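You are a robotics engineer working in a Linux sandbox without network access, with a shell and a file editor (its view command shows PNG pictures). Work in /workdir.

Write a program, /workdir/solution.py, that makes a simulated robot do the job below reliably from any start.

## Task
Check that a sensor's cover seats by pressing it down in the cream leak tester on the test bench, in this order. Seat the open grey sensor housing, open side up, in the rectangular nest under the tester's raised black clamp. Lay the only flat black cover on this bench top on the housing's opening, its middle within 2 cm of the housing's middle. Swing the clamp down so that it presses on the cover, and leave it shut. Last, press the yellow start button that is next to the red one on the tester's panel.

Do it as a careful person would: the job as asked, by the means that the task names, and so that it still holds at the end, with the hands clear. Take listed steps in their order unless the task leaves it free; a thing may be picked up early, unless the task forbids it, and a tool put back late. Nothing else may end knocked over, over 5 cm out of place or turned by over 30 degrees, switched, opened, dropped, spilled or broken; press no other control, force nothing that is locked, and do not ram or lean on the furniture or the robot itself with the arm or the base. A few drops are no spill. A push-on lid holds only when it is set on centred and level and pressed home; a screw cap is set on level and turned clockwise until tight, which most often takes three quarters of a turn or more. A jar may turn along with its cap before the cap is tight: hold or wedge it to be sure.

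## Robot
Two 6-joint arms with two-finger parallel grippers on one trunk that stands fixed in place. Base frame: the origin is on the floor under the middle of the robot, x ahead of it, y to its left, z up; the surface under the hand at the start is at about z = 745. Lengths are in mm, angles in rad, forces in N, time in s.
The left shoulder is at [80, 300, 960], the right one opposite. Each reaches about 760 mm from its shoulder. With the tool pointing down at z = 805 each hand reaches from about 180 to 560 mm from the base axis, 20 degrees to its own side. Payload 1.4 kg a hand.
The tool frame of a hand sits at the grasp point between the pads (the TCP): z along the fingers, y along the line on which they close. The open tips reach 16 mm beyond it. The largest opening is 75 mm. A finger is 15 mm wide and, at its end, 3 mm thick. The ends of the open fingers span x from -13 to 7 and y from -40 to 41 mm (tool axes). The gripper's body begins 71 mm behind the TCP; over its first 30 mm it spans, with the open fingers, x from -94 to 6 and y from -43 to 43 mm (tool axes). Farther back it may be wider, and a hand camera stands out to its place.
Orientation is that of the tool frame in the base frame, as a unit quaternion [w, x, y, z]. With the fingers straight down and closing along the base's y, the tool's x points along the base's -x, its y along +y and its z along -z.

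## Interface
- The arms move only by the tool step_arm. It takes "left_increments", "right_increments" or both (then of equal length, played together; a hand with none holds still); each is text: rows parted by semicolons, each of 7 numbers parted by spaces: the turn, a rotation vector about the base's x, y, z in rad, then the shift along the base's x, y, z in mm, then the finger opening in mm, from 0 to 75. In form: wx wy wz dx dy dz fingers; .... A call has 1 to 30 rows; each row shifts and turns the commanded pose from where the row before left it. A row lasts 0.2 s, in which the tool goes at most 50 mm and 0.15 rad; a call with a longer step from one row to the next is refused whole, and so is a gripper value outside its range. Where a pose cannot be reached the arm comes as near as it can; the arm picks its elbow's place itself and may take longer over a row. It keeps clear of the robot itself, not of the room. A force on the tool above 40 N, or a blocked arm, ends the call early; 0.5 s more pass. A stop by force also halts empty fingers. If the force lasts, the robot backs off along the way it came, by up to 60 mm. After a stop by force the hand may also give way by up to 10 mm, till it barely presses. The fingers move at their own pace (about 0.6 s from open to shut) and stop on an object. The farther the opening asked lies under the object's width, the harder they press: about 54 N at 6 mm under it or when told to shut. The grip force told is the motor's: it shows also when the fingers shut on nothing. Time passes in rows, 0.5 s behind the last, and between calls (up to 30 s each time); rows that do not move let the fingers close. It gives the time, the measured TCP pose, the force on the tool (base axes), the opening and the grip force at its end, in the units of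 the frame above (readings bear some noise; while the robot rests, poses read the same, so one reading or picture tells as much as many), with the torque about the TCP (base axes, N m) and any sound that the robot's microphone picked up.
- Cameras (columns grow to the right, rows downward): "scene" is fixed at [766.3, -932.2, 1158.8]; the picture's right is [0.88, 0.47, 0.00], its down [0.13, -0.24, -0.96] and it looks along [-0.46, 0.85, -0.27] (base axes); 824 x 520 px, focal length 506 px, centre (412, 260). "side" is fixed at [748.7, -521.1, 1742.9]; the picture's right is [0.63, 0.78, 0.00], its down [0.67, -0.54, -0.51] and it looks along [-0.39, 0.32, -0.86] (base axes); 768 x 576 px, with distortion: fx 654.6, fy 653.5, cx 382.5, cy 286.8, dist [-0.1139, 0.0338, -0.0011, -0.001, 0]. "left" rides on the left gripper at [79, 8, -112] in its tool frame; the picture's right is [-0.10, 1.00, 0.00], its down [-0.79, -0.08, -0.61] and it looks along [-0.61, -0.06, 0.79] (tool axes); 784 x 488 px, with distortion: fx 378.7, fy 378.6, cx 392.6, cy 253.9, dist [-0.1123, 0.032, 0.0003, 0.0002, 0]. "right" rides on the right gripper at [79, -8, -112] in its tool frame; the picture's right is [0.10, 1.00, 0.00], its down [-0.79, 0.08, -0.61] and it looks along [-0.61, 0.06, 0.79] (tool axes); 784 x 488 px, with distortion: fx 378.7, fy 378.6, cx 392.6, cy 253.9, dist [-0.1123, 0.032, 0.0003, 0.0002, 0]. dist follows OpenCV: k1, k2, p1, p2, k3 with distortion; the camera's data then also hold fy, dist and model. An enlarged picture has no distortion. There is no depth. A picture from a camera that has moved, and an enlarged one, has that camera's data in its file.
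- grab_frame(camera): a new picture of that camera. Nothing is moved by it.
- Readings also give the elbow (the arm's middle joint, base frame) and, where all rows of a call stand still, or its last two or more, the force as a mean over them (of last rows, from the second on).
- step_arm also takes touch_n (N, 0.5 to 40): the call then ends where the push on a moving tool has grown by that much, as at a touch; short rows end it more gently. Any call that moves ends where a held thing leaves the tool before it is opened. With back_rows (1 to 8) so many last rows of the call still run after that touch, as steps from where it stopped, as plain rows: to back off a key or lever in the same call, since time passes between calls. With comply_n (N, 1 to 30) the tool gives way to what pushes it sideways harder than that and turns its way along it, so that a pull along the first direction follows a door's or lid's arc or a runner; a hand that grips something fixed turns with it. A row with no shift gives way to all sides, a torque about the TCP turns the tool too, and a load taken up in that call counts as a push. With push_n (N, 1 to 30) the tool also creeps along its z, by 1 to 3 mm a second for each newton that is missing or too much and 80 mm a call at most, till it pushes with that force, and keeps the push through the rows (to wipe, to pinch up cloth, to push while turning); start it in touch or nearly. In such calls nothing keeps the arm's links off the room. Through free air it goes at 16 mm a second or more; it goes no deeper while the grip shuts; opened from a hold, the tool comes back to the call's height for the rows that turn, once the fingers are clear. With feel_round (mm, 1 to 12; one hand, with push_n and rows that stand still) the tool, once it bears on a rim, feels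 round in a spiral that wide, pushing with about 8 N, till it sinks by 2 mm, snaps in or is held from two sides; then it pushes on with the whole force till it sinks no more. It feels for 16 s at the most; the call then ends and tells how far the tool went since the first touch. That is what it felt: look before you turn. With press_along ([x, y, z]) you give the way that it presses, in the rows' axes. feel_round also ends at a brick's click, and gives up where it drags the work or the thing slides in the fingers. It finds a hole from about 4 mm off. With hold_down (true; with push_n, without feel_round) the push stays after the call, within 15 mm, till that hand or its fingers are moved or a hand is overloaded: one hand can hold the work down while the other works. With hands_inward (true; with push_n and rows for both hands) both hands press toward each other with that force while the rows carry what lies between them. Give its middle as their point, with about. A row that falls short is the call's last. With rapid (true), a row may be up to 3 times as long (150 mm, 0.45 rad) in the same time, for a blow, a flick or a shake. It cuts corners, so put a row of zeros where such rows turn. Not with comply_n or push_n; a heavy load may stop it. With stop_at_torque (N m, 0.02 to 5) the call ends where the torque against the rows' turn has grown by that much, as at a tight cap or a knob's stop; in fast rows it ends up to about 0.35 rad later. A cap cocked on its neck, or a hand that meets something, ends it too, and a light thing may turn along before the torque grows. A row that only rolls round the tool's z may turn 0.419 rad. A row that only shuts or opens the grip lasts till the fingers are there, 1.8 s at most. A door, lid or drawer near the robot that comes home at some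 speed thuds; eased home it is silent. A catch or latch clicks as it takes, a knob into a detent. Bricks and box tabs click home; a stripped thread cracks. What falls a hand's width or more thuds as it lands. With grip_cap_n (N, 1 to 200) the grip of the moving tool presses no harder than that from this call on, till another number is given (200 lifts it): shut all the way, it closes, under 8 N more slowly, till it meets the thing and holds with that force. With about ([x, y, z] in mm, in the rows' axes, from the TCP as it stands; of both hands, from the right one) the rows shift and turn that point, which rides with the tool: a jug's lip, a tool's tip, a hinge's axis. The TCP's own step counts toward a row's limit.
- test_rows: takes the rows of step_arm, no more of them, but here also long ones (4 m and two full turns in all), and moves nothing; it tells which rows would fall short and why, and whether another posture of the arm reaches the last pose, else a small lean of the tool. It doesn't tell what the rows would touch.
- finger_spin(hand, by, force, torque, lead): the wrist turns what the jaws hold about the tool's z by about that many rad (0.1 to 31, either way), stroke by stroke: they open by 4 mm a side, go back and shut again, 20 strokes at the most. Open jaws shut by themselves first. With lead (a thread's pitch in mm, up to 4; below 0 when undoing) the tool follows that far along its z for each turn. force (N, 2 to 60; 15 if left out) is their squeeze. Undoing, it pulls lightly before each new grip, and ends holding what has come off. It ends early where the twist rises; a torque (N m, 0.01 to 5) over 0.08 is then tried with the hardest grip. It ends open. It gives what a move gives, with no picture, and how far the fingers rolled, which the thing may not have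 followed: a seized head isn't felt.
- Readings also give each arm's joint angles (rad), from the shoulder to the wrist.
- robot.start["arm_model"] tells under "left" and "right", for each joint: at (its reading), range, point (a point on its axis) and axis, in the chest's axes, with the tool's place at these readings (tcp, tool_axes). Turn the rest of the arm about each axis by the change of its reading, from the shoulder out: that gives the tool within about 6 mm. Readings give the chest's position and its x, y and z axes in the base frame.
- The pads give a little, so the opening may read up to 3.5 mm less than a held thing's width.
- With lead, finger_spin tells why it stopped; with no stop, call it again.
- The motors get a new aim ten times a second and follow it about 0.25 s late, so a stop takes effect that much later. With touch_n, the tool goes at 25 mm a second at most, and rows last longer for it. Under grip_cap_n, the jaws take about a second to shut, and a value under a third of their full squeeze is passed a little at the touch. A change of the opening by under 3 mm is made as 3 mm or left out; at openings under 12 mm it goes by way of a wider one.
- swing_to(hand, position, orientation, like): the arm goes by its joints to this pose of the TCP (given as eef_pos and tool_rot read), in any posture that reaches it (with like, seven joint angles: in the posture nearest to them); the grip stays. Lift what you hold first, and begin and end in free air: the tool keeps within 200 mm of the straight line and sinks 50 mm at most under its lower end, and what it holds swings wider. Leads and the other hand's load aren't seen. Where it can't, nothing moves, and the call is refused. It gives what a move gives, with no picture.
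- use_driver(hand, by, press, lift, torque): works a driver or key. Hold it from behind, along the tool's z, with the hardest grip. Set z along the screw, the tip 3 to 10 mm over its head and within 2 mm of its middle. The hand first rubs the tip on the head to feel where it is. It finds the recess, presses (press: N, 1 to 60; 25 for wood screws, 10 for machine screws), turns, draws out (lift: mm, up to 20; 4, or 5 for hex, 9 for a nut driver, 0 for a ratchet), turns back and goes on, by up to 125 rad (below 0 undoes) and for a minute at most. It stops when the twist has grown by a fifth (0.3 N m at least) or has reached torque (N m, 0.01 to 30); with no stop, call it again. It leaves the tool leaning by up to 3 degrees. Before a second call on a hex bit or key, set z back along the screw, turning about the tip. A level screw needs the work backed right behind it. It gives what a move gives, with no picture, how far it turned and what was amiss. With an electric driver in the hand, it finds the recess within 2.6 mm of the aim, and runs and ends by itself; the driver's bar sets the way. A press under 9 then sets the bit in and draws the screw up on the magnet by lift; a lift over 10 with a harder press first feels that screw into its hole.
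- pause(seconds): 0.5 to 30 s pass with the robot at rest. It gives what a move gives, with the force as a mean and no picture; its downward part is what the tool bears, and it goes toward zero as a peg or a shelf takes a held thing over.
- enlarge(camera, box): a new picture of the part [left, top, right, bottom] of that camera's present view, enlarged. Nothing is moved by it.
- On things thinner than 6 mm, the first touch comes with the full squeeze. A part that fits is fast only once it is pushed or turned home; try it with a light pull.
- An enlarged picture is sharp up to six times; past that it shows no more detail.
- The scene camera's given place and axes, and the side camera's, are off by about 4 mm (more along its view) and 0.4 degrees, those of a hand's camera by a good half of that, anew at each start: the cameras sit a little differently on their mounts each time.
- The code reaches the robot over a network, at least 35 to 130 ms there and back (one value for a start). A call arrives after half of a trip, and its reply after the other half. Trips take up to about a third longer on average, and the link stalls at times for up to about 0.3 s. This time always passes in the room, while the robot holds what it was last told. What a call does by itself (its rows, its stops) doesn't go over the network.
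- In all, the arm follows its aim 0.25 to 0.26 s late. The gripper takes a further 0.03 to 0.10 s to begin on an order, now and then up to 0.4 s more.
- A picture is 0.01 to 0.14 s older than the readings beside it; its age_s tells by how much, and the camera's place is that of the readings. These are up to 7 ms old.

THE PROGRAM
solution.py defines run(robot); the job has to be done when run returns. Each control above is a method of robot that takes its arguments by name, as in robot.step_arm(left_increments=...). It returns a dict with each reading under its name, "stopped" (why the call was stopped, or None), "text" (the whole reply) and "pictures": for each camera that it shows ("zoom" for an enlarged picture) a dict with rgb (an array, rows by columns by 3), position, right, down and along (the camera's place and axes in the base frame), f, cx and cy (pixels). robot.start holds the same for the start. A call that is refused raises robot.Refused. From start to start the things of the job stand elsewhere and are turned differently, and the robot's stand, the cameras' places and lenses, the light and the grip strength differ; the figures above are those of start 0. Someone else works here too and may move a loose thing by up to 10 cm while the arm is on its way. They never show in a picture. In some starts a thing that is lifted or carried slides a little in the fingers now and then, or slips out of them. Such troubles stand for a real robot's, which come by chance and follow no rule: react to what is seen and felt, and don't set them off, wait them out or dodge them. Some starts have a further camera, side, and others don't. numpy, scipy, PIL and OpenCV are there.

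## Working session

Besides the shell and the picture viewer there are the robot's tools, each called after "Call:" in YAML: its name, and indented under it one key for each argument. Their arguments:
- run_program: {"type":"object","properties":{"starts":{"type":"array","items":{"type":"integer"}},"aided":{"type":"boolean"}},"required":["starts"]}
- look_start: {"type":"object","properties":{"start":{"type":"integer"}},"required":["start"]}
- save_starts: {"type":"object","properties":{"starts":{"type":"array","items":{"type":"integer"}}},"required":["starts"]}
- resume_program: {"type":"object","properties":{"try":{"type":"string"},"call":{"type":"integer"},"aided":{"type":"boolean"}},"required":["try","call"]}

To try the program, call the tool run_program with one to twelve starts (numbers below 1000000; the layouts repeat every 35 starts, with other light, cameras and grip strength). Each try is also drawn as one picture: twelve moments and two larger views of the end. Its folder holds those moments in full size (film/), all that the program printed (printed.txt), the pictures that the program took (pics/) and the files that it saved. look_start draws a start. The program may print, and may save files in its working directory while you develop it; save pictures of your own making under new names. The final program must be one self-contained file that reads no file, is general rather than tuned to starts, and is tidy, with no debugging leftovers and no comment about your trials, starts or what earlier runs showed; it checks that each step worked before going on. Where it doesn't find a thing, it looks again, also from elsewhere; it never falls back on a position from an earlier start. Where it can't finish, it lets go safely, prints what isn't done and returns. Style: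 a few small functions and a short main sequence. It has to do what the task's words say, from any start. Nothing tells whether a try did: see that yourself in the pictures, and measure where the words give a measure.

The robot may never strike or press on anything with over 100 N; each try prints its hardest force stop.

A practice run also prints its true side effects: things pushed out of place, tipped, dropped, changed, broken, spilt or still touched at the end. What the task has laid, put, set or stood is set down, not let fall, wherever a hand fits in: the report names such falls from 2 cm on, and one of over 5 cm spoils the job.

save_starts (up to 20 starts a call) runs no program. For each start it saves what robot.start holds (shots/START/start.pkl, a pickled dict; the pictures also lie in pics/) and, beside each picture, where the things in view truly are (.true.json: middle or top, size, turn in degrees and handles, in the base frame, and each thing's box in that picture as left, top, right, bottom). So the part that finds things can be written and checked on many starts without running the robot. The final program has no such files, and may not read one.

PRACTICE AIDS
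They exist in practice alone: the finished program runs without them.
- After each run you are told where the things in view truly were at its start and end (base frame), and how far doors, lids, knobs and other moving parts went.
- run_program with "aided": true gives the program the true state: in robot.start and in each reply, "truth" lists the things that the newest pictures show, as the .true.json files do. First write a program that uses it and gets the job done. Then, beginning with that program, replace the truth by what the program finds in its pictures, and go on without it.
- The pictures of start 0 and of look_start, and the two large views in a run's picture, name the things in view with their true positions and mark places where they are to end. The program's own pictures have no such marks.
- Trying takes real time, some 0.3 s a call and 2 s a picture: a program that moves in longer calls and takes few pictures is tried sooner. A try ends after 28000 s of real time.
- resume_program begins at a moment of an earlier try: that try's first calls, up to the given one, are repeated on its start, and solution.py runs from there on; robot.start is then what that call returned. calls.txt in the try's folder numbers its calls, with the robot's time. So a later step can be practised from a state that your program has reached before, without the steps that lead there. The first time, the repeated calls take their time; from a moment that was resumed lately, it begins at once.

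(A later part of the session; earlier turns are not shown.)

Call:
run_program:
  starts: [0,2,3,4,5,6]

```text
start 0: the program ran to its end; ended at 163 s after 99 calls; force stops 0; side effects: none; picture: runs/015_start0/film.png
truly, at the start (base frame, mm): sensor housing middle [434.0, -16.0, 756.0], turned -81.0 degrees; leak tester nest top [490.0, -200.0, 775.0], turned -90.0 degrees; cover middle [438.0, -454.0, 746.0], turned -12.0 degrees; leak tester clamp middle [563.0, -200.0, 900.0], turned to 85.0 degrees (shut 0.0, open 85.0); pin press power switch middle [408.0, 265.0, 787.0], turned to 0.0 degrees (shut 0.0, open 90.0); pin press right start button middle [465.0, 250.0, 822.0], slid to -0.0 (shut 0.0, open 5.0); pin press left start button middle [465.0, 470.0, 822.0], slid to -0.0 (shut 0.0, open 5.0); pin press ram middle [544.0, 345.0, 989.0], slid to -0.0 (shut 0.0, open 68.0); leak tester power switch middle [668.0, -395.0, 990.0], turned to 90.0 degrees (shut 0.0, open 90.0); connector pin row middle [547.0, 141.0, 774.0], slid to 0.0 (shut 0.0, open 6.0); capacitor middle [586.0, 162.0, 909.0], turned -89.0 degrees; connector middle [547.0, 141.0, 759.0], turned -88.0 degrees; capacitor middle [586.0, 118.0, 909.0], turned -88.0 degrees; relay middle [553.0, -15.0, 765.0], turned -91.0 degrees; capacitor middle [632.0, 162.0, 909.0], turned -88.0 degrees; connector middle [603.0, 140.0, 759.0], turned -88.0 degrees
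truly, at the end (base frame, mm): sensor housing middle [490.0, -200.0, 786.0], turned -90.0 degrees; leak tester nest top [490.0, -200.0, 775.0], turned -90.0 degrees; cover middle [487.0, -203.0, 798.0], turned -90.0 degrees; leak tester clamp middle [501.0, -200.0, 821.0], turned to 0.5 degrees (shut 0.0, open 85.0); leak tester start button middle [673.0, -235.0, 995.0], slid to -0.0 (shut 0.0, open 5.0); pin press power switch middle [408.0, 265.0, 787.0], turned to 0.0 degrees (shut 0.0, open 90.0); pin press right start button middle [465.0, 250.0, 822.0], slid to -0.0 (shut 0.0, open 5.0); leak tester power switch middle [668.0, -395.0, 990.0], turned to 90.0 degrees (shut 0.0, open 90.0); pin press left start button middle [465.0, 470.0, 822.0], slid to -0.0 (shut 0.0, open 5.0); pin press ram middle [544.0, 345.0, 989.0], slid to -0.0 (shut 0.0, open 68.0); heat sink middle [595.0, 9.0, 900.0], turned -88.0 degrees; parts bin middle [655.0, 9.0, 936.0], turned -90.0 degrees; capacitor middle [586.0, 162.0, 909.0], turned -89.0 degrees; relay middle [553.0, -15.0, 765.0], turned -91.0 degrees; parts bin middle [602.0, 9.0, 795.0], turned -90.0 degrees; capacitor middle [586.0, 118.0, 909.0], turned -88.0 degrees
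truly, parts that move: leak tester clamp turns from 0 (shut) to 85 (open) degrees: 85 at the start, 0.5 to 85 on the way, 0.5 at the end; pin press power switch turns from 0 (shut) to 90 (open) degrees: 0 at the start, 0 to 0 on the way, 0 at the end; pin press right start button slides from 0 (shut) to 5 (open) mm: -0 at the start, -0 to -0 on the way, -0 at the end; pin press left start button slides from 0 (shut) to 5 (open) mm: -0 at the start, -0 to -0 on the way, -0 at the end; pin press ram slides from 0 (shut) to 68 (open) mm: -0 at the start, -0 to -0 on the way, -0 at the end; leak tester power switch turns from 0 (shut) to 90 (open) degrees: 90 at the start, 90 to 90 on the way, 90 at the end; connector pin row slides from 0 (shut) to 6 (open) mm: 0 at the start, 0 to 0 on the way, 0 at the end; leak tester start button slides from 0 (shut) to 5 (open) mm: -0 at the start, -0 to 4.2 on the way, -0 at the end

start 2: the program ran to its end; ended at 246 s after 138 calls; force stops 0; side effects: none; picture: runs/015_start2/film.png
truly, at the start (base frame, mm): sensor housing middle [412.0, 115.0, 756.0], turned -95.0 degrees; leak tester nest top [490.0, -150.0, 775.0], turned -90.0 degrees; cover middle [357.0, -359.0, 746.0], turned -84.0 degrees; leak tester clamp middle [563.0, -150.0, 900.0], turned to 85.0 degrees (shut 0.0, open 85.0); leak tester start button middle [673.0, -185.0, 995.0], slid to -0.0 (shut 0.0, open 5.0); pin press power switch middle [408.0, 315.0, 787.0], turned to 0.0 degrees (shut 0.0, open 90.0); pin press right start button middle [465.0, 300.0, 822.0], slid to -0.0 (shut 0.0, open 5.0); connector pin row middle [536.0, 191.0, 774.0], slid to 0.0 (shut 0.0, open 6.0); pin press ram middle [544.0, 395.0, 989.0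], slid to -0.0 (shut 0.0, open 68.0); pin press left start button middle [465.0, 520.0, 822.0], slid to -0.0 (shut 0.0, open 5.0); connector middle [536.0, 191.0, 759.0], turned -88.0 degrees; leak tester power switch middle [668.0, -345.0, 990.0], turned to 90.0 degrees (shut 0.0, open 90.0); capacitor middle [586.0, 212.0, 909.0], turned -89.0 degrees; capacitor middle [586.0, 168.0, 909.0], turned -88.0 degrees; connector pin row middle [592.0, 190.0, 774.0], slid to 0.0 (shut 0.0, open 6.0); connector middle [592.0, 190.0, 759.0], turned -88.0 degrees
truly, at the end (base frame, mm): sensor housing middle [490.0, -151.0, 786.0], turned -90.0 degrees; leak tester nest top [490.0, -150.0, 775.0], turned -90.0 degrees; cover middle [488.0, -154.0, 798.0], turned 89.0 degrees; leak tester clamp middle [501.0, -150.0, 821.0], turned to 0.5 degrees (shut 0.0, open 85.0); leak tester start button middle [673.0, -185.0, 995.0], slid to -0.0 (shut 0.0, open 5.0); leak tester power switch middle [668.0, -345.0, 990.0], turned to 90.0 degrees (shut 0.0, open 90.0); pin press right start button middle [465.0, 300.0, 822.0], slid to -0.0 (shut 0.0, open 5.0); heat sink middle [595.0, 59.0, 900.0], turned -88.0 degrees; parts bin middle [655.0, 59.0, 936.0], turned -90.0 degrees; heat sink middle [654.0, 58.0, 900.0], turned -90.0 degrees; pin press ram middle [544.0, 395.0, 989.0], slid to -0.0 (shut 0.0, open 68.0); pin press left start button middle [465.0, 520.0, 822.0], slid to -0.0 (shut 0.0, open 5.0); heat sink middle [714.0, 59.0, 900.0], turned -91.0 degrees; relay middle [542.0, 35.0, 765.0], turned -91.0 degrees; connector pin row middle [536.0, 191.0, 774.0], slid to 0.0 (shut 0.0, open 6.0); capacitor middle [586.0, 212.0, 909.0], turned -89.0 degrees
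truly, parts that move: leak tester clamp turns from 0 (shut) to 85 (open) degrees: 85 at the start, 0.5 to 85 on the way, 0.5 at the end; leak tester start button slides from 0 (shut) to 5 (open) mm: -0 at the start, -0 to 5 on the way, -0 at the end; pin press power switch turns from 0 (shut) to 90 (open) degrees: 0 at the start, 0 to 0 on the way, 0 at the end; pin press right start button slides from 0 (shut) to 5 (open) mm: -0 at the start, -0 to -0 on the way, -0 at the end; connector pin row slides from 0 (shut) to 6 (open) mm: 0 at the start, 0 to 0 on the way, 0 at the end; pin press ram slides from 0 (shut) to 68 (open) mm: -0 at the start, -0 to -0 on the way, -0 at the end; pin press left start button slides from 0 (shut) to 5 (open) mm: -0 at the start, -0 to -0 on the way, -0 at the end; leak tester power switch turns from 0 (shut) to 90 (open) degrees: 90 at the start, 90 to 90 on the way, 90 at the end

start 3: the program ran to its end; ended at 201 s after 131 calls; force stops 0; side effects: none; picture: runs/015_start3/film.png
truly, at the start (base frame, mm): sensor housing middle [493.0, 17.0, 756.0], turned -151.0 degrees; leak tester nest top [540.0, -150.0, 775.0], turned -90.0 degrees; cover middle [504.0, -435.0, 746.0], turned -1.0 degrees; leak tester clamp middle [613.0, -150.0, 900.0], turned to 85.0 degrees (shut 0.0, open 85.0); leak tester start button middle [723.0, -185.0, 995.0], slid to -0.0 (shut 0.0, open 5.0); pin press power switch middle [458.0, 315.0, 787.0], turned to 0.0 degrees (shut 0.0, open 90.0); pin press right start button middle [515.0, 300.0, 822.0], slid to -0.0 (shut 0.0, open 5.0); pin press ram middle [594.0, 395.0, 989.0], slid to -0.0 (shut 0.0, open 68.0); capacitor middle [636.0, 212.0, 909.0], turned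 -89.0 degrees; pin press left start button middle [515.0, 520.0, 822.0], slid to -0.0 (shut 0.0, open 5.0); capacitor middle [636.0, 168.0, 909.0], turned -88.0 degrees; connector pin row middle [626.0, 191.0, 774.0], slid to 0.0 (shut 0.0, open 6.0); connector middle [626.0, 191.0, 759.0], turned -88.0 degrees; capacitor middle [682.0, 212.0, 909.0], turned -88.0 degrees; connector pin row middle [682.0, 190.0, 774.0], slid to 0.0 (shut 0.0, open 6.0); parts bin middle [681.0, 191.0, 795.0], turned -90.0 degrees
truly, at the end (base frame, mm): sensor housing middle [541.0, -147.0, 786.0], turned -91.0 degrees; leak tester nest top [540.0, -150.0, 775.0], turned -90.0 degrees; cover middle [541.0, -149.0, 798.0], turned -90.0 degrees; leak tester clamp middle [551.0, -150.0, 821.0], turned to 0.5 degrees (shut 0.0, open 85.0); leak tester start button middle [723.0, -185.0, 995.0], slid to -0.0 (shut 0.0, open 5.0); pin press power switch middle [458.0, 315.0, 787.0], turned to 0.0 degrees (shut 0.0, open 90.0); pin press right start button middle [515.0, 300.0, 822.0], slid to -0.0 (shut 0.0, open 5.0); leak tester power switch middle [718.0, -345.0, 990.0], turned to 90.0 degrees (shut 0.0, open 90.0); pin press ram middle [594.0, 395.0, 989.0], slid to -0.0 (shut 0.0, open 68.0); capacitor middle [636.0, 212.0, 909.0], turned -89.0 degrees; pin press left start button middle [515.0, 520.0, 822.0], slid to -0.0 (shut 0.0, open 5.0); heat sink middle [645.0, 59.0, 900.0], turned -88.0 degrees; capacitor middle [636.0, 168.0, 909.0], turned -88.0 degrees; connector pin row middle [626.0, 191.0, 774.0], slid to 0.0 (shut 0.0, open 6.0); parts bin middle [705.0, 59.0, 936.0], turned -90.0 degrees; heat sink middle [704.0, 58.0, 900.0], turned -90.0 degrees
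truly, parts that move: leak tester clamp turns from 0 (shut) to 85 (open) degrees: 85 at the start, 0.5 to 85 on the way, 0.5 at the end; leak tester start button slides from 0 (shut) to 5 (open) mm: -0 at the start, -0 to 5 on the way, -0 at the end; pin press power switch turns from 0 (shut) to 90 (open) degrees: 0 at the start, 0 to 0 on the way, 0 at the end; pin press right start button slides from 0 (shut) to 5 (open) mm: -0 at the start, -0 to -0 on the way, -0 at the end; pin press ram slides from 0 (shut) to 68 (open) mm: -0 at the start, -0 to -0 on the way, -0 at the end; pin press left start button slides from 0 (shut) to 5 (open) mm: -0 at the start, -0 to -0 on the way, -0 at the end; connector pin row slides from 0 (shut) to 6 (open) mm: 0 at the start, 0 to 0 on the way, 0 at the end; leak tester power switch turns from 0 (shut) to 90 (open) degrees: 90 at the start, 90 to 90 on the way, 90 at the end

start 4: the program ran to its end; ended at 154 s after 89 calls; force stops 0; side effects: none; picture: runs/015_start4/film.png
truly, at the start (base frame, mm): sensor housing middle [374.0, -85.0, 756.0], turned -156.0 degrees; leak tester nest top [540.0, -200.0, 775.0], turned -90.0 degrees; cover middle [393.0, -364.0, 746.0], turned -22.0 degrees; leak tester clamp middle [613.0, -200.0, 900.0], turned to 85.0 degrees (shut 0.0, open 85.0); leak tester start button middle [723.0, -235.0, 995.0], slid to -0.0 (shut 0.0, open 5.0); pin press power switch middle [458.0, 265.0, 787.0], turned to 0.0 degrees (shut 0.0, open 90.0); pin press right start button middle [515.0, 250.0, 822.0], slid to -0.0 (shut 0.0, open 5.0); pin press left start button middle [515.0, 470.0, 822.0], slid to -0.0 (shut 0.0, open 5.0); pin press ram middle [594.0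, 345.0, 989.0], slid to -0.0 (shut 0.0, open 68.0); connector pin row middle [594.0, 141.0, 774.0], slid to 0.0 (shut 0.0, open 6.0); capacitor middle [636.0, 162.0, 909.0], turned -89.0 degrees; capacitor middle [636.0, 118.0, 909.0], turned -88.0 degrees; capacitor middle [682.0, 162.0, 909.0], turned -88.0 degrees; parts bin middle [649.0, 141.0, 795.0], turned -90.0 degrees; leak tester power switch middle [718.0, -395.0, 990.0], turned to 90.0 degrees (shut 0.0, open 90.0); parts bin middle [705.0, 141.0, 936.0], turned -90.0 degrees
truly, at the end (base frame, mm): sensor housing middle [541.0, -201.0, 786.0], turned 90.0 degrees; leak tester nest top [540.0, -200.0, 775.0], turned -90.0 degrees; cover middle [541.0, -202.0, 798.0], turned -90.0 degrees; leak tester clamp middle [551.0, -200.0, 821.0], turned to 0.5 degrees (shut 0.0, open 85.0); leak tester start button middle [723.0, -235.0, 995.0], slid to -0.0 (shut 0.0, open 5.0); pin press power switch middle [458.0, 265.0, 787.0], turned to 0.0 degrees (shut 0.0, open 90.0); pin press right start button middle [515.0, 250.0, 822.0], slid to -0.0 (shut 0.0, open 5.0); leak tester power switch middle [718.0, -395.0, 990.0], turned to 90.0 degrees (shut 0.0, open 90.0); pin press left start button middle [515.0, 470.0, 822.0], slid to -0.0 (shut 0.0, open 5.0); pin press ram middle [594.0, 345.0, 989.0], slid to -0.0 (shut 0.0, open 68.0); heat sink middle [645.0, 9.0, 900.0], turned -88.0 degrees; capacitor middle [636.0, 162.0, 909.0], turned -89.0 degrees; parts bin middle [705.0, 9.0, 936.0], turned -90.0 degrees; capacitor middle [636.0, 118.0, 909.0], turned -88.0 degrees; capacitor middle [682.0, 162.0, 909.0], turned -88.0 degrees; relay middle [600.0, -15.0, 765.0], turned -91.0 degrees
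truly, parts that move: leak tester clamp turns from 0 (shut) to 85 (open) degrees: 85 at the start, 0.5 to 85 on the way, 0.5 at the end; leak tester start button slides from 0 (shut) to 5 (open) mm: -0 at the start, -0 to 4.5 on the way, -0 at the end; pin press power switch turns from 0 (shut) to 90 (open) degrees: 0 at the start, 0 to 0 on the way, 0 at the end; pin press right start button slides from 0 (shut) to 5 (open) mm: -0 at the start, -0 to -0 on the way, -0 at the end; pin press left start button slides from 0 (shut) to 5 (open) mm: -0 at the start, -0 to -0 on the way, -0 at the end; pin press ram slides from 0 (shut) to 68 (open) mm: -0 at the start, -0 to -0 on the way, -0 at the end; connector pin row slides from 0 (shut) to 6 (open) mm: 0 at the start, 0 to 0 on the way, 0 at the end; leak tester power switch turns from 0 (shut) to 90 (open) degrees: 90 at the start, 90 to 90 on the way, 90 at the end

start 5: the program ran to its end; ended at 264 s after 151 calls; force stops 0; side effects: none; picture: runs/015_start5/film.png
truly, at the start (base frame, mm): sensor housing middle [435.0, 132.0, 756.0], turned -100.0 degrees; leak tester nest top [540.0, -150.0, 775.0], turned -90.0 degrees; cover middle [441.0, -317.0, 746.0], turned -152.0 degrees; leak tester clamp middle [613.0, -150.0, 900.0], turned to 85.0 degrees (shut 0.0, open 85.0); leak tester start button middle [723.0, -185.0, 995.0], slid to -0.0 (shut 0.0, open 5.0); pin press power switch middle [458.0, 315.0, 787.0], turned to 0.0 degrees (shut 0.0, open 90.0); pin press right start button middle [515.0, 300.0, 822.0], slid to -0.0 (shut 0.0, open 5.0); pin press ram middle [594.0, 395.0, 989.0], slid to -0.0 (shut 0.0, open 68.0); capacitor middle [636.0, 212.0, 909.0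], turned -89.0 degrees; pin press left start button middle [515.0, 520.0, 822.0], slid to -0.0 (shut 0.0, open 5.0); connector pin row middle [603.0, 191.0, 774.0], slid to 0.0 (shut 0.0, open 6.0); connector middle [603.0, 191.0, 759.0], turned -88.0 degrees; capacitor middle [636.0, 168.0, 909.0], turned -88.0 degrees; connector pin row middle [659.0, 190.0, 774.0], slid to 0.0 (shut 0.0, open 6.0); parts bin middle [658.0, 191.0, 795.0], turned -90.0 degrees; connector middle [659.0, 190.0, 759.0], turned -88.0 degrees
truly, at the end (base frame, mm): sensor housing middle [540.0, -150.0, 786.0], turned -90.0 degrees; leak tester nest top [540.0, -150.0, 775.0], turned -90.0 degrees; cover middle [540.0, -148.0, 798.0], turned 91.0 degrees; leak tester clamp middle [551.0, -150.0, 821.0], turned to 0.5 degrees (shut 0.0, open 85.0); leak tester start button middle [723.0, -185.0, 995.0], slid to -0.0 (shut 0.0, open 5.0); pin press power switch middle [458.0, 315.0, 787.0], turned to 0.0 degrees (shut 0.0, open 90.0); pin press right start button middle [515.0, 300.0, 822.0], slid to -0.0 (shut 0.0, open 5.0); leak tester power switch middle [718.0, -345.0, 990.0], turned to 90.0 degrees (shut 0.0, open 90.0); pin press ram middle [594.0, 395.0, 989.0], slid to -0.0 (shut 0.0, open 68.0); heat sink middle [645.0, 59.0, 900.0], turned -88.0 degrees; capacitor middle [636.0, 212.0, 909.0], turned -89.0 degrees; parts bin middle [705.0, 59.0, 936.0], turned -90.0 degrees; heat sink middle [704.0, 58.0, 900.0], turned -90.0 degrees; capacitor middle [636.0, 168.0, 909.0], turned -88.0 degrees; connector pin row middle [603.0, 191.0, 774.0], slid to 0.0 (shut 0.0, open 6.0); connector middle [603.0, 191.0, 759.0], turned -88.0 degrees
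truly, parts that move: leak tester clamp turns from 0 (shut) to 85 (open) degrees: 85 at the start, 0.5 to 85 on the way, 0.5 at the end; leak tester start button slides from 0 (shut) to 5 (open) mm: -0 at the start, -0 to 5 on the way, -0 at the end; pin press power switch turns from 0 (shut) to 90 (open) degrees: 0 at the start, 0 to 0 on the way, 0 at the end; pin press right start button slides from 0 (shut) to 5 (open) mm: -0 at the start, -0 to -0 on the way, -0 at the end; pin press ram slides from 0 (shut) to 68 (open) mm: -0 at the start, -0 to -0 on the way, -0 at the end; pin press left start button slides from 0 (shut) to 5 (open) mm: -0 at the start, -0 to -0 on the way, -0 at the end; connector pin row slides from 0 (shut) to 6 (open) mm: 0 at the start, 0 to 0 on the way, 0 at the end; leak tester power switch turns from 0 (shut) to 90 (open) degrees: 90 at the start, 90 to 90 on the way, 90 at the end

start 6: the program ran to its end; ended at 177 s after 109 calls; force stops 0; side effects: none; picture: runs/015_start6/film.png
truly, at the start (base frame, mm): sensor housing middle [386.0, -51.0, 756.0], turned -89.0 degrees; leak tester nest top [540.0, -150.0, 775.0], turned -90.0 degrees; cover middle [386.0, -466.0, 746.0], turned -166.0 degrees; leak tester clamp middle [613.0, -150.0, 900.0], turned to 85.0 degrees (shut 0.0, open 85.0); leak tester start button middle [723.0, -185.0, 995.0], slid to -0.0 (shut 0.0, open 5.0); pin press power switch middle [458.0, 315.0, 787.0], turned to 0.0 degrees (shut 0.0, open 90.0); pin press right start button middle [515.0, 300.0, 822.0], slid to -0.0 (shut 0.0, open 5.0); pin press ram middle [594.0, 395.0, 989.0], slid to -0.0 (shut 0.0, open 68.0); connector pin row middle [595.0, 191.0,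 774.0], slid to 0.0 (shut 0.0, open 6.0); connector middle [595.0, 191.0, 759.0], turned -88.0 degrees; pin press left start button middle [515.0, 520.0, 822.0], slid to -0.0 (shut 0.0, open 5.0); connector pin row middle [651.0, 190.0, 774.0], slid to 0.0 (shut 0.0, open 6.0); parts bin middle [650.0, 191.0, 795.0], turned -90.0 degrees; connector middle [651.0, 190.0, 759.0], turned -88.0 degrees; relay middle [601.0, 82.0, 765.0], turned -92.0 degrees; parts bin middle [705.0, 191.0, 936.0], turned -90.0 degrees
truly, at the end (base frame, mm): sensor housing middle [540.0, -150.0, 786.0], turned 90.0 degrees; leak tester nest top [540.0, -150.0, 775.0], turned -90.0 degrees; cover middle [541.0, -148.0, 798.0], turned 90.0 degrees; leak tester clamp middle [551.0, -150.0, 821.0], turned to 0.5 degrees (shut 0.0, open 85.0); leak tester start button middle [723.0, -185.0, 995.0], slid to -0.0 (shut 0.0, open 5.0); pin press power switch middle [458.0, 315.0, 787.0], turned to 0.0 degrees (shut 0.0, open 90.0); pin press right start button middle [515.0, 300.0, 822.0], slid to -0.0 (shut 0.0, open 5.0); leak tester power switch middle [718.0, -345.0, 990.0], turned to 90.0 degrees (shut 0.0, open 90.0); pin press ram middle [594.0, 395.0, 989.0], slid to -0.0 (shut 0.0, open 68.0); connector pin row middle [595.0, 191.0, 774.0], slid to 0.0 (shut 0.0, open 6.0); connector middle [595.0, 191.0, 759.0], turned -88.0 degrees; pin press left start button middle [515.0, 520.0, 822.0], slid to -0.0 (shut 0.0, open 5.0); heat sink middle [645.0, 59.0, 900.0], turned -88.0 degrees; parts bin middle [705.0, 59.0, 936.0], turned -90.0 degrees; connector pin row middle [651.0, 190.0, 774.0], slid to 0.0 (shut 0.0, open 6.0); parts bin middle [650.0, 191.0, 795.0], turned -90.0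 degrees
truly, parts that move: leak tester clamp turns from 0 (shut) to 85 (open) degrees: 85 at the start, 0.5 to 85 on the way, 0.5 at the end; leak tester start button slides from 0 (shut) to 5 (open) mm: -0 at the start, -0 to 5 on the way, -0 at the end; pin press power switch turns from 0 (shut) to 90 (open) degrees: 0 at the start, 0 to 0 on the way, 0 at the end; pin press right start button slides from 0 (shut) to 5 (open) mm: -0 at the start, -0 to -0 on the way, -0 at the end; pin press ram slides from 0 (shut) to 68 (open) mm: -0 at the start, -0 to -0 on the way, -0 at the end; connector pin row slides from 0 (shut) to 6 (open) mm: 0 at the start, 0 to 0 on the way, 0 at the end; pin press left start button slides from 0 (shut) to 5 (open) mm: -0 at the start, -0 to -0 on the way, -0 at the end; leak tester power switch turns from 0 (shut) to 90 (open) degrees: 90 at the start, 90 to 90 on the way, 90 at the end
```

View /workdir/runs/015_start0/film.png

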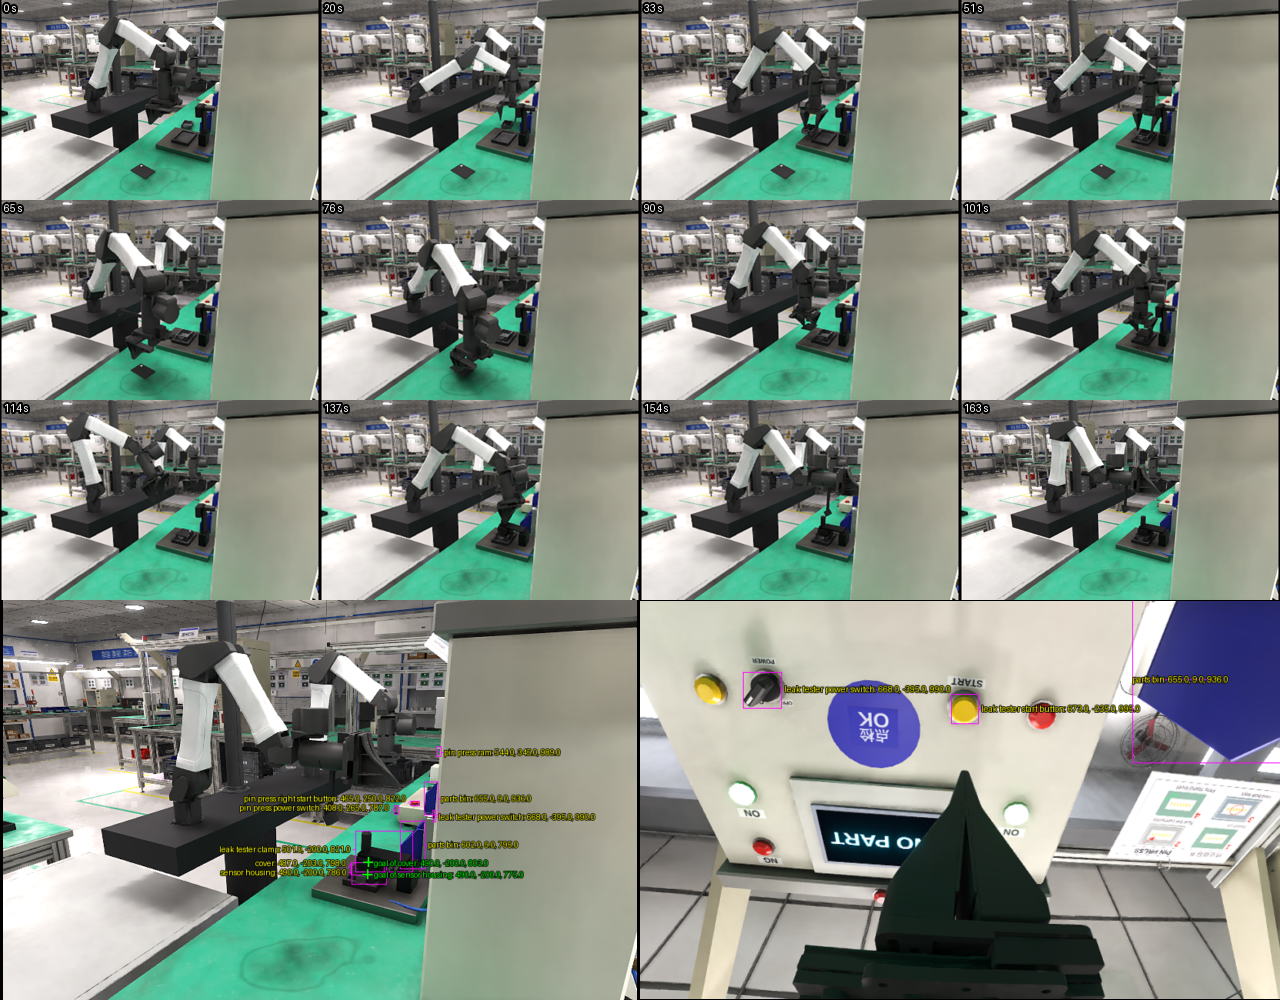

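```bash
cd /workdir && for s in 0 4; do sed -n '/>> shut_clamp/,$p' runs/015_start$s/trace.txt | grep -v hook_angle | sed -e 's/ corr .*//' -e 's/ lag .*//' -e 's/ w [0-9].*//'| cut -c1-130; done
```

```text
>> shut_clamp right [[housing, (-1.1 -1.1 31.6 | yaw 89.8 tilt 0.7)]]
     move r 1 (-139.2 0.0 193.1 | yaw -0.0 tilt 35.0) err [ 0.1 -0.8 -2.5] 0.2 F [3. 1. 2.]
  look v18 right (-142.4 1.5 195.3 | yaw 0.1 tilt 36.0) fix q 0.85
   clamp_angle v18 -> 82.00 
>> swing_clamp right 85
     move r 1 (97.3 0.0 225.3 | yaw -0.0 tilt 45.0) err [ 0.7 -1.8  0.4] 0.5 F [-6. -1. -1.]
     move r 1 (97.3 0.0 210.3 | yaw -0.0 tilt 45.0) err [-1.   0.1 -4.5] 0.4 F [0. 0. 2.]
     move r 1 (97.3 0.0 210.3 | yaw -0.0 tilt 45.0) err [-1.   1.1 -2.8] 0.4 F [-0.  0.  2.]
     move r 1 (97.3 0.0 210.3 | yaw -0.0 tilt 45.0) err [0.1 0.6 0.3] 0.1 F [ 0. -0.  2.]
     move r 1 (95.3 0.0 186.5 | yaw -0.0 tilt 45.0) err [3.3 0.5 1.5] 0.8 F [1. 0. 2.]
     push [ 88.5   1.7 172. ] err [-13.7  -1.6   1.4] [-0.5  2.7 -0. ] F [7. 1. 0.]
     push [ 56.7  -1.6 163.2] err [4.2 1.5 5.3] [ 0.2 -1.4  0.3] F [10.  2. -1.]
     push [ 35.5  -2.  155.8] err [-0.1  1.9 -2.8] [0.4 0.6 0.1] F [ 2. -0. -0.]
     push [ 19.   -0.1 145.2] err [ 3.1  0.1 -6.4] [ 0.   0.2 -0. ] F [-2. -1.  1.]
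     push [  7.3  -0.1 120.2] err [4.8 0.  2.5] [ 0.2 -1.1  0.1] F [-4. -1.  0.]
     push [ 2.2  0.2 98.6] err [ 2.6 -0.2 -0.6] [ 0.  -0.4 -0.2] F [-5. -2.  1.]
>> press right (-0.4 0.0 103.3 | yaw -0.0 tilt 15.0) [ 0  0 -1]
  !! call 81 None ['heard: click']
     push [-3.9  0.2 89.3] err [ 7.1 -0.2  9.2] [ 0.1 -2.  -0.1] F [-8. -1.  1.]
     push [-4.  -0.1 88.8] err [7.2 0.  0.3] [ 0.2 -2.  -0.1] F [-5. -1.  6.]
<< press -> None 12.2s
     move r 1 (-18.4 1.3 165.2 | yaw 0.2 tilt 12.9) err [0.4 1.6 4. ] 1.2 F [ 0. -0. -2.]
<< swing_clamp -> None 82.7s
     move r 1 (-139.2 0.0 193.1 | yaw -0.0 tilt 35.0) err [ 0.2 -1.7 -1.1] 0.5 F [4. 0. 1.]
  look v19 right (-138.7 1.2 194.2 | yaw 0.1 tilt 34.8) fix q 0.80
   clamp_angle v19 -> 0.00 
<< shut_clamp -> None 108.9s
>> press_start right
     move r 1 (52.0 -35.0 260.6 | yaw -0.0 tilt 88.0) err [ 1.4 -0.5  1.2] 0.6 F [-3.  0. -0.]
   start_button v20 -> [178.  -38.6 249.7] 
     move r 1 (117.0 -38.6 249.7 | yaw -0.0 tilt 90.0) err [ 0.2 -0.1 -1.1] 0.3 F [-4.  0.  2.]
   start_button v21 -> [178.  -38.5 247.7] 
     move r 1 (150.0 -38.5 247.7 | yaw -0.0 tilt 90.0) err [ 0.8 -1.7 -0.5] 0.1 F [-4. -1.  0.]
     push [178.  -39.4 247.2] err [0.  0.8 0.5] [0.1 0.1 0.3] F [-5.  0.  2.]
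>> press right (162.0 -38.5 247.7 | yaw -0.0 tilt 90.0) [1 0 0]
     push [179.5 -39.7 249.7] err [-1.5  1.3 -1.9] [ 0.1  0.2 -0.2] F [-4.  0. -0.]
     push [181. -40. 250.] err [-1.5  1.6 -2.1] [ 0.1  0.3 -0. ] F [-7. -0.  0.]
  !! call 95 None ['heard: click']
     push [183.1 -40.1 249. ] err [-2.1  1.6 -1.2] [0.  0.4 0.1] F [-8. -0.  0.]
     push [183.8 -39.9 250. ] err [-0.7  1.4 -2.2] [-0.1  0.4  0.1] F [-10.  -2.  -2.]
<< press -> None 17.6s
     move r 1 (52.0 -38.5 247.7 | yaw -0.0 tilt 90.0) err [-0.2 -0.5  1.5] 0.6 F [ 4.  0. -0.]
<< press_start -> None 47.6s
>> shut_clamp right [[housing, (1.3 -1.3 30.7 | yaw -90.0 tilt 0.5)]]
     move r 1 (-139.2 0.0 193.1 | yaw -0.0 tilt 35.0) err [0.1 0.2 0. ] 0.3 F [2. 1. 1.]
  look v18 right (-145.4 -0.3 193.6 | yaw -0.0 tilt 35.5) fix q 0.87
   clamp_angle v18 -> 82.00 
>> swing_clamp right 85
     move r 1 (97.3 0.0 225.3 | yaw -0.0 tilt 45.0) err [ 0.9  0.1 -1.2] 0.1 F [-9. -1. -3.]
     move r 1 (97.3 0.0 210.3 | yaw -0.0 tilt 45.0) err [ 0.4 -0.2  1. ] 0.1 F [0. 0. 0.]
     move r 1 (95.3 0.0 186.5 | yaw -0.0 tilt 45.0) err [0.2 0.7 2.1] 0.2 F [2. 2. 1.]
     push [ 90.6  -0.2 173.2] err [-13.    0.3   0.7] [-0.2  2.6 -0.5] F [ 4. -0.  0.]
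     push [ 60.3   1.2 166.5] err [ 2.5 -1.1  2.8] [ 0.  -0.8 -0.1] F [ 2.  0. -1.]
     push [ 39.3  -0.6 157.3] err [-1.1  0.6 -1.9] [-0.   0.5 -0. ] F [ 3.  1. -0.]
     push [ 22.9  -0.7 151.9] err [ 1.6  0.7 -9.9] [0.1 0.6 0. ] F [-0. -1.  1.]
     push [  9.   -2.1 127.2] err [6.3 1.9 1.6] [ 0.4 -1.2  0.2] F [-3. -0.  1.]
     push [  2.4   0.1 103.6] err [ 3.4 -0.3  0.5] [ 0.6 -0.7  0. ] F [-5. -1.  0.]
>> press right (-0.4 0.0 103.3 | yaw -0.0 tilt 15.0) [ 0  0 -1]
  !! call 72 None ['heard: click']
     push [-4.2 -0.1 91.3] err [ 7.4  0.  12.2] [ 0.3 -2.2 -0.1] F [4. 2. 2.]
     push [-3.3 -0.5 90.4] err [6.5 0.5 0.7] [ 0.2 -2.1  0. ] F [5. 3. 9.]
<< press -> None 14.3s
     move r 1 (-17.4 0.1 166.5 | yaw 0.1 tilt 12.8) err [1.5 2.6 6.4] 0.7 F [-1.  0. -3.]
<< swing_clamp -> None 82.6s
     move r 1 (-139.2 0.0 193.1 | yaw -0.0 tilt 35.0) err [-1.1  0.7 -2.1] 0.3 F [4. 1. 1.]
  look v19 right (-138.2 -1.9 194.4 | yaw -0.2 tilt 34.7) fix q 0.82
   clamp_angle v19 -> 0.00 
<< shut_clamp -> None 106.5s
>> press_start right
     move r 1 (52.0 -35.0 260.6 | yaw -0.0 tilt 88.0) err [ 3.2 -0.5  2.9] 0.8 F [-4. -1.  1.]
   start_button v20 -> [178.  -32.8 252.3] 
     move r 1 (117.0 -32.8 252.3 | yaw -0.0 tilt 90.0) err [1.2 2.  0.8] 0.2 F [-6.  1.  1.]
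   start_button v21 -> [178.  -33.  253.3] 
     move r 1 (150.0 -33.0 253.3 | yaw -0.0 tilt 90.0) err [ 1.4 -0.2  1.5] 0.2 F [-6. -1.  0.]
     push [177.4 -33.9 251.8] err [0.6 0.8 1.4] [ 0.2 -0.3  0.1] F [-8. -1.  0.]
>> press right (162.0 -33.0 253.3 | yaw -0.0 tilt 90.0) [1 0 0]
     push [178.9 -33.  252. ] err [-1.5  0.1  1.2] [ 0.2 -0.4 -0.2] F [-7. -0. -1.]
  !! call 85 None ['heard: click']
     push [179.8 -34.1 252.8] err [-0.9  1.1  0.5] [ 0.  -0.  -0.1] F [-8. -1.  0.]
     push [180.9 -34.1 252.7] err [-1.1  1.1  0.7] [-0.3  0.3  0. ] F [-11.  -1.   0.]
<< press -> None 14.1s
     move r 1 (52.0 -33.0 253.3 | yaw -0.0 tilt 90.0) err [-0.8  0.2  3.2] 0.6 F [ 4. -0. -1.]
<< press_start -> None 46.9s
```

```bash
cd /workdir; ls; ls runs | tail -20; wc -l dev/core.py; ls runs/015_start0 runs/015_start0/pics | head -80
```

```text
dev
pics
runs
shots
solution.py
start0
010_start8
011_start12
011_start4
012_start1
012_start12
012_start2
012_start3
013_start1
013_start12
013_start3
014_start0
014_start1
014_start2
014_start3
015_start0
015_start2
015_start3
015_start4
015_start5
015_start6
1043 dev/core.py
runs/015_start0:
calls.txt
film
film.png
log.pkl
pics
printed.txt
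solution.py
trace.txt

runs/015_start0/pics:
000_left.json
000_left.png
000_right.json
000_right.png
000_scene.json
000_scene.png
000_side.json
000_side.png
002_right.json
002_right.png
005_right.json
005_right.png
007_right.json
007_right.png
014_right.json
014_right.png
018_right.json
018_right.png
022_right.json
022_right.png
028_right.json
028_right.png
033_right.json
033_right.png
043_right.json
043_right.png
046_right.json
046_right.png
048_right.json
048_right.png
053_right.json
053_right.png
057_right.json
057_right.png
061_right.json
061_right.png
069_right.json
069_right.png
074_right.json
074_right.png
083_right.json
083_right.png
086_right.json
086_right.png
107_right.json
107_right.png
109_right.json
109_right.png
111_right.json
111_right.png
122_right.json
122_right.png
```

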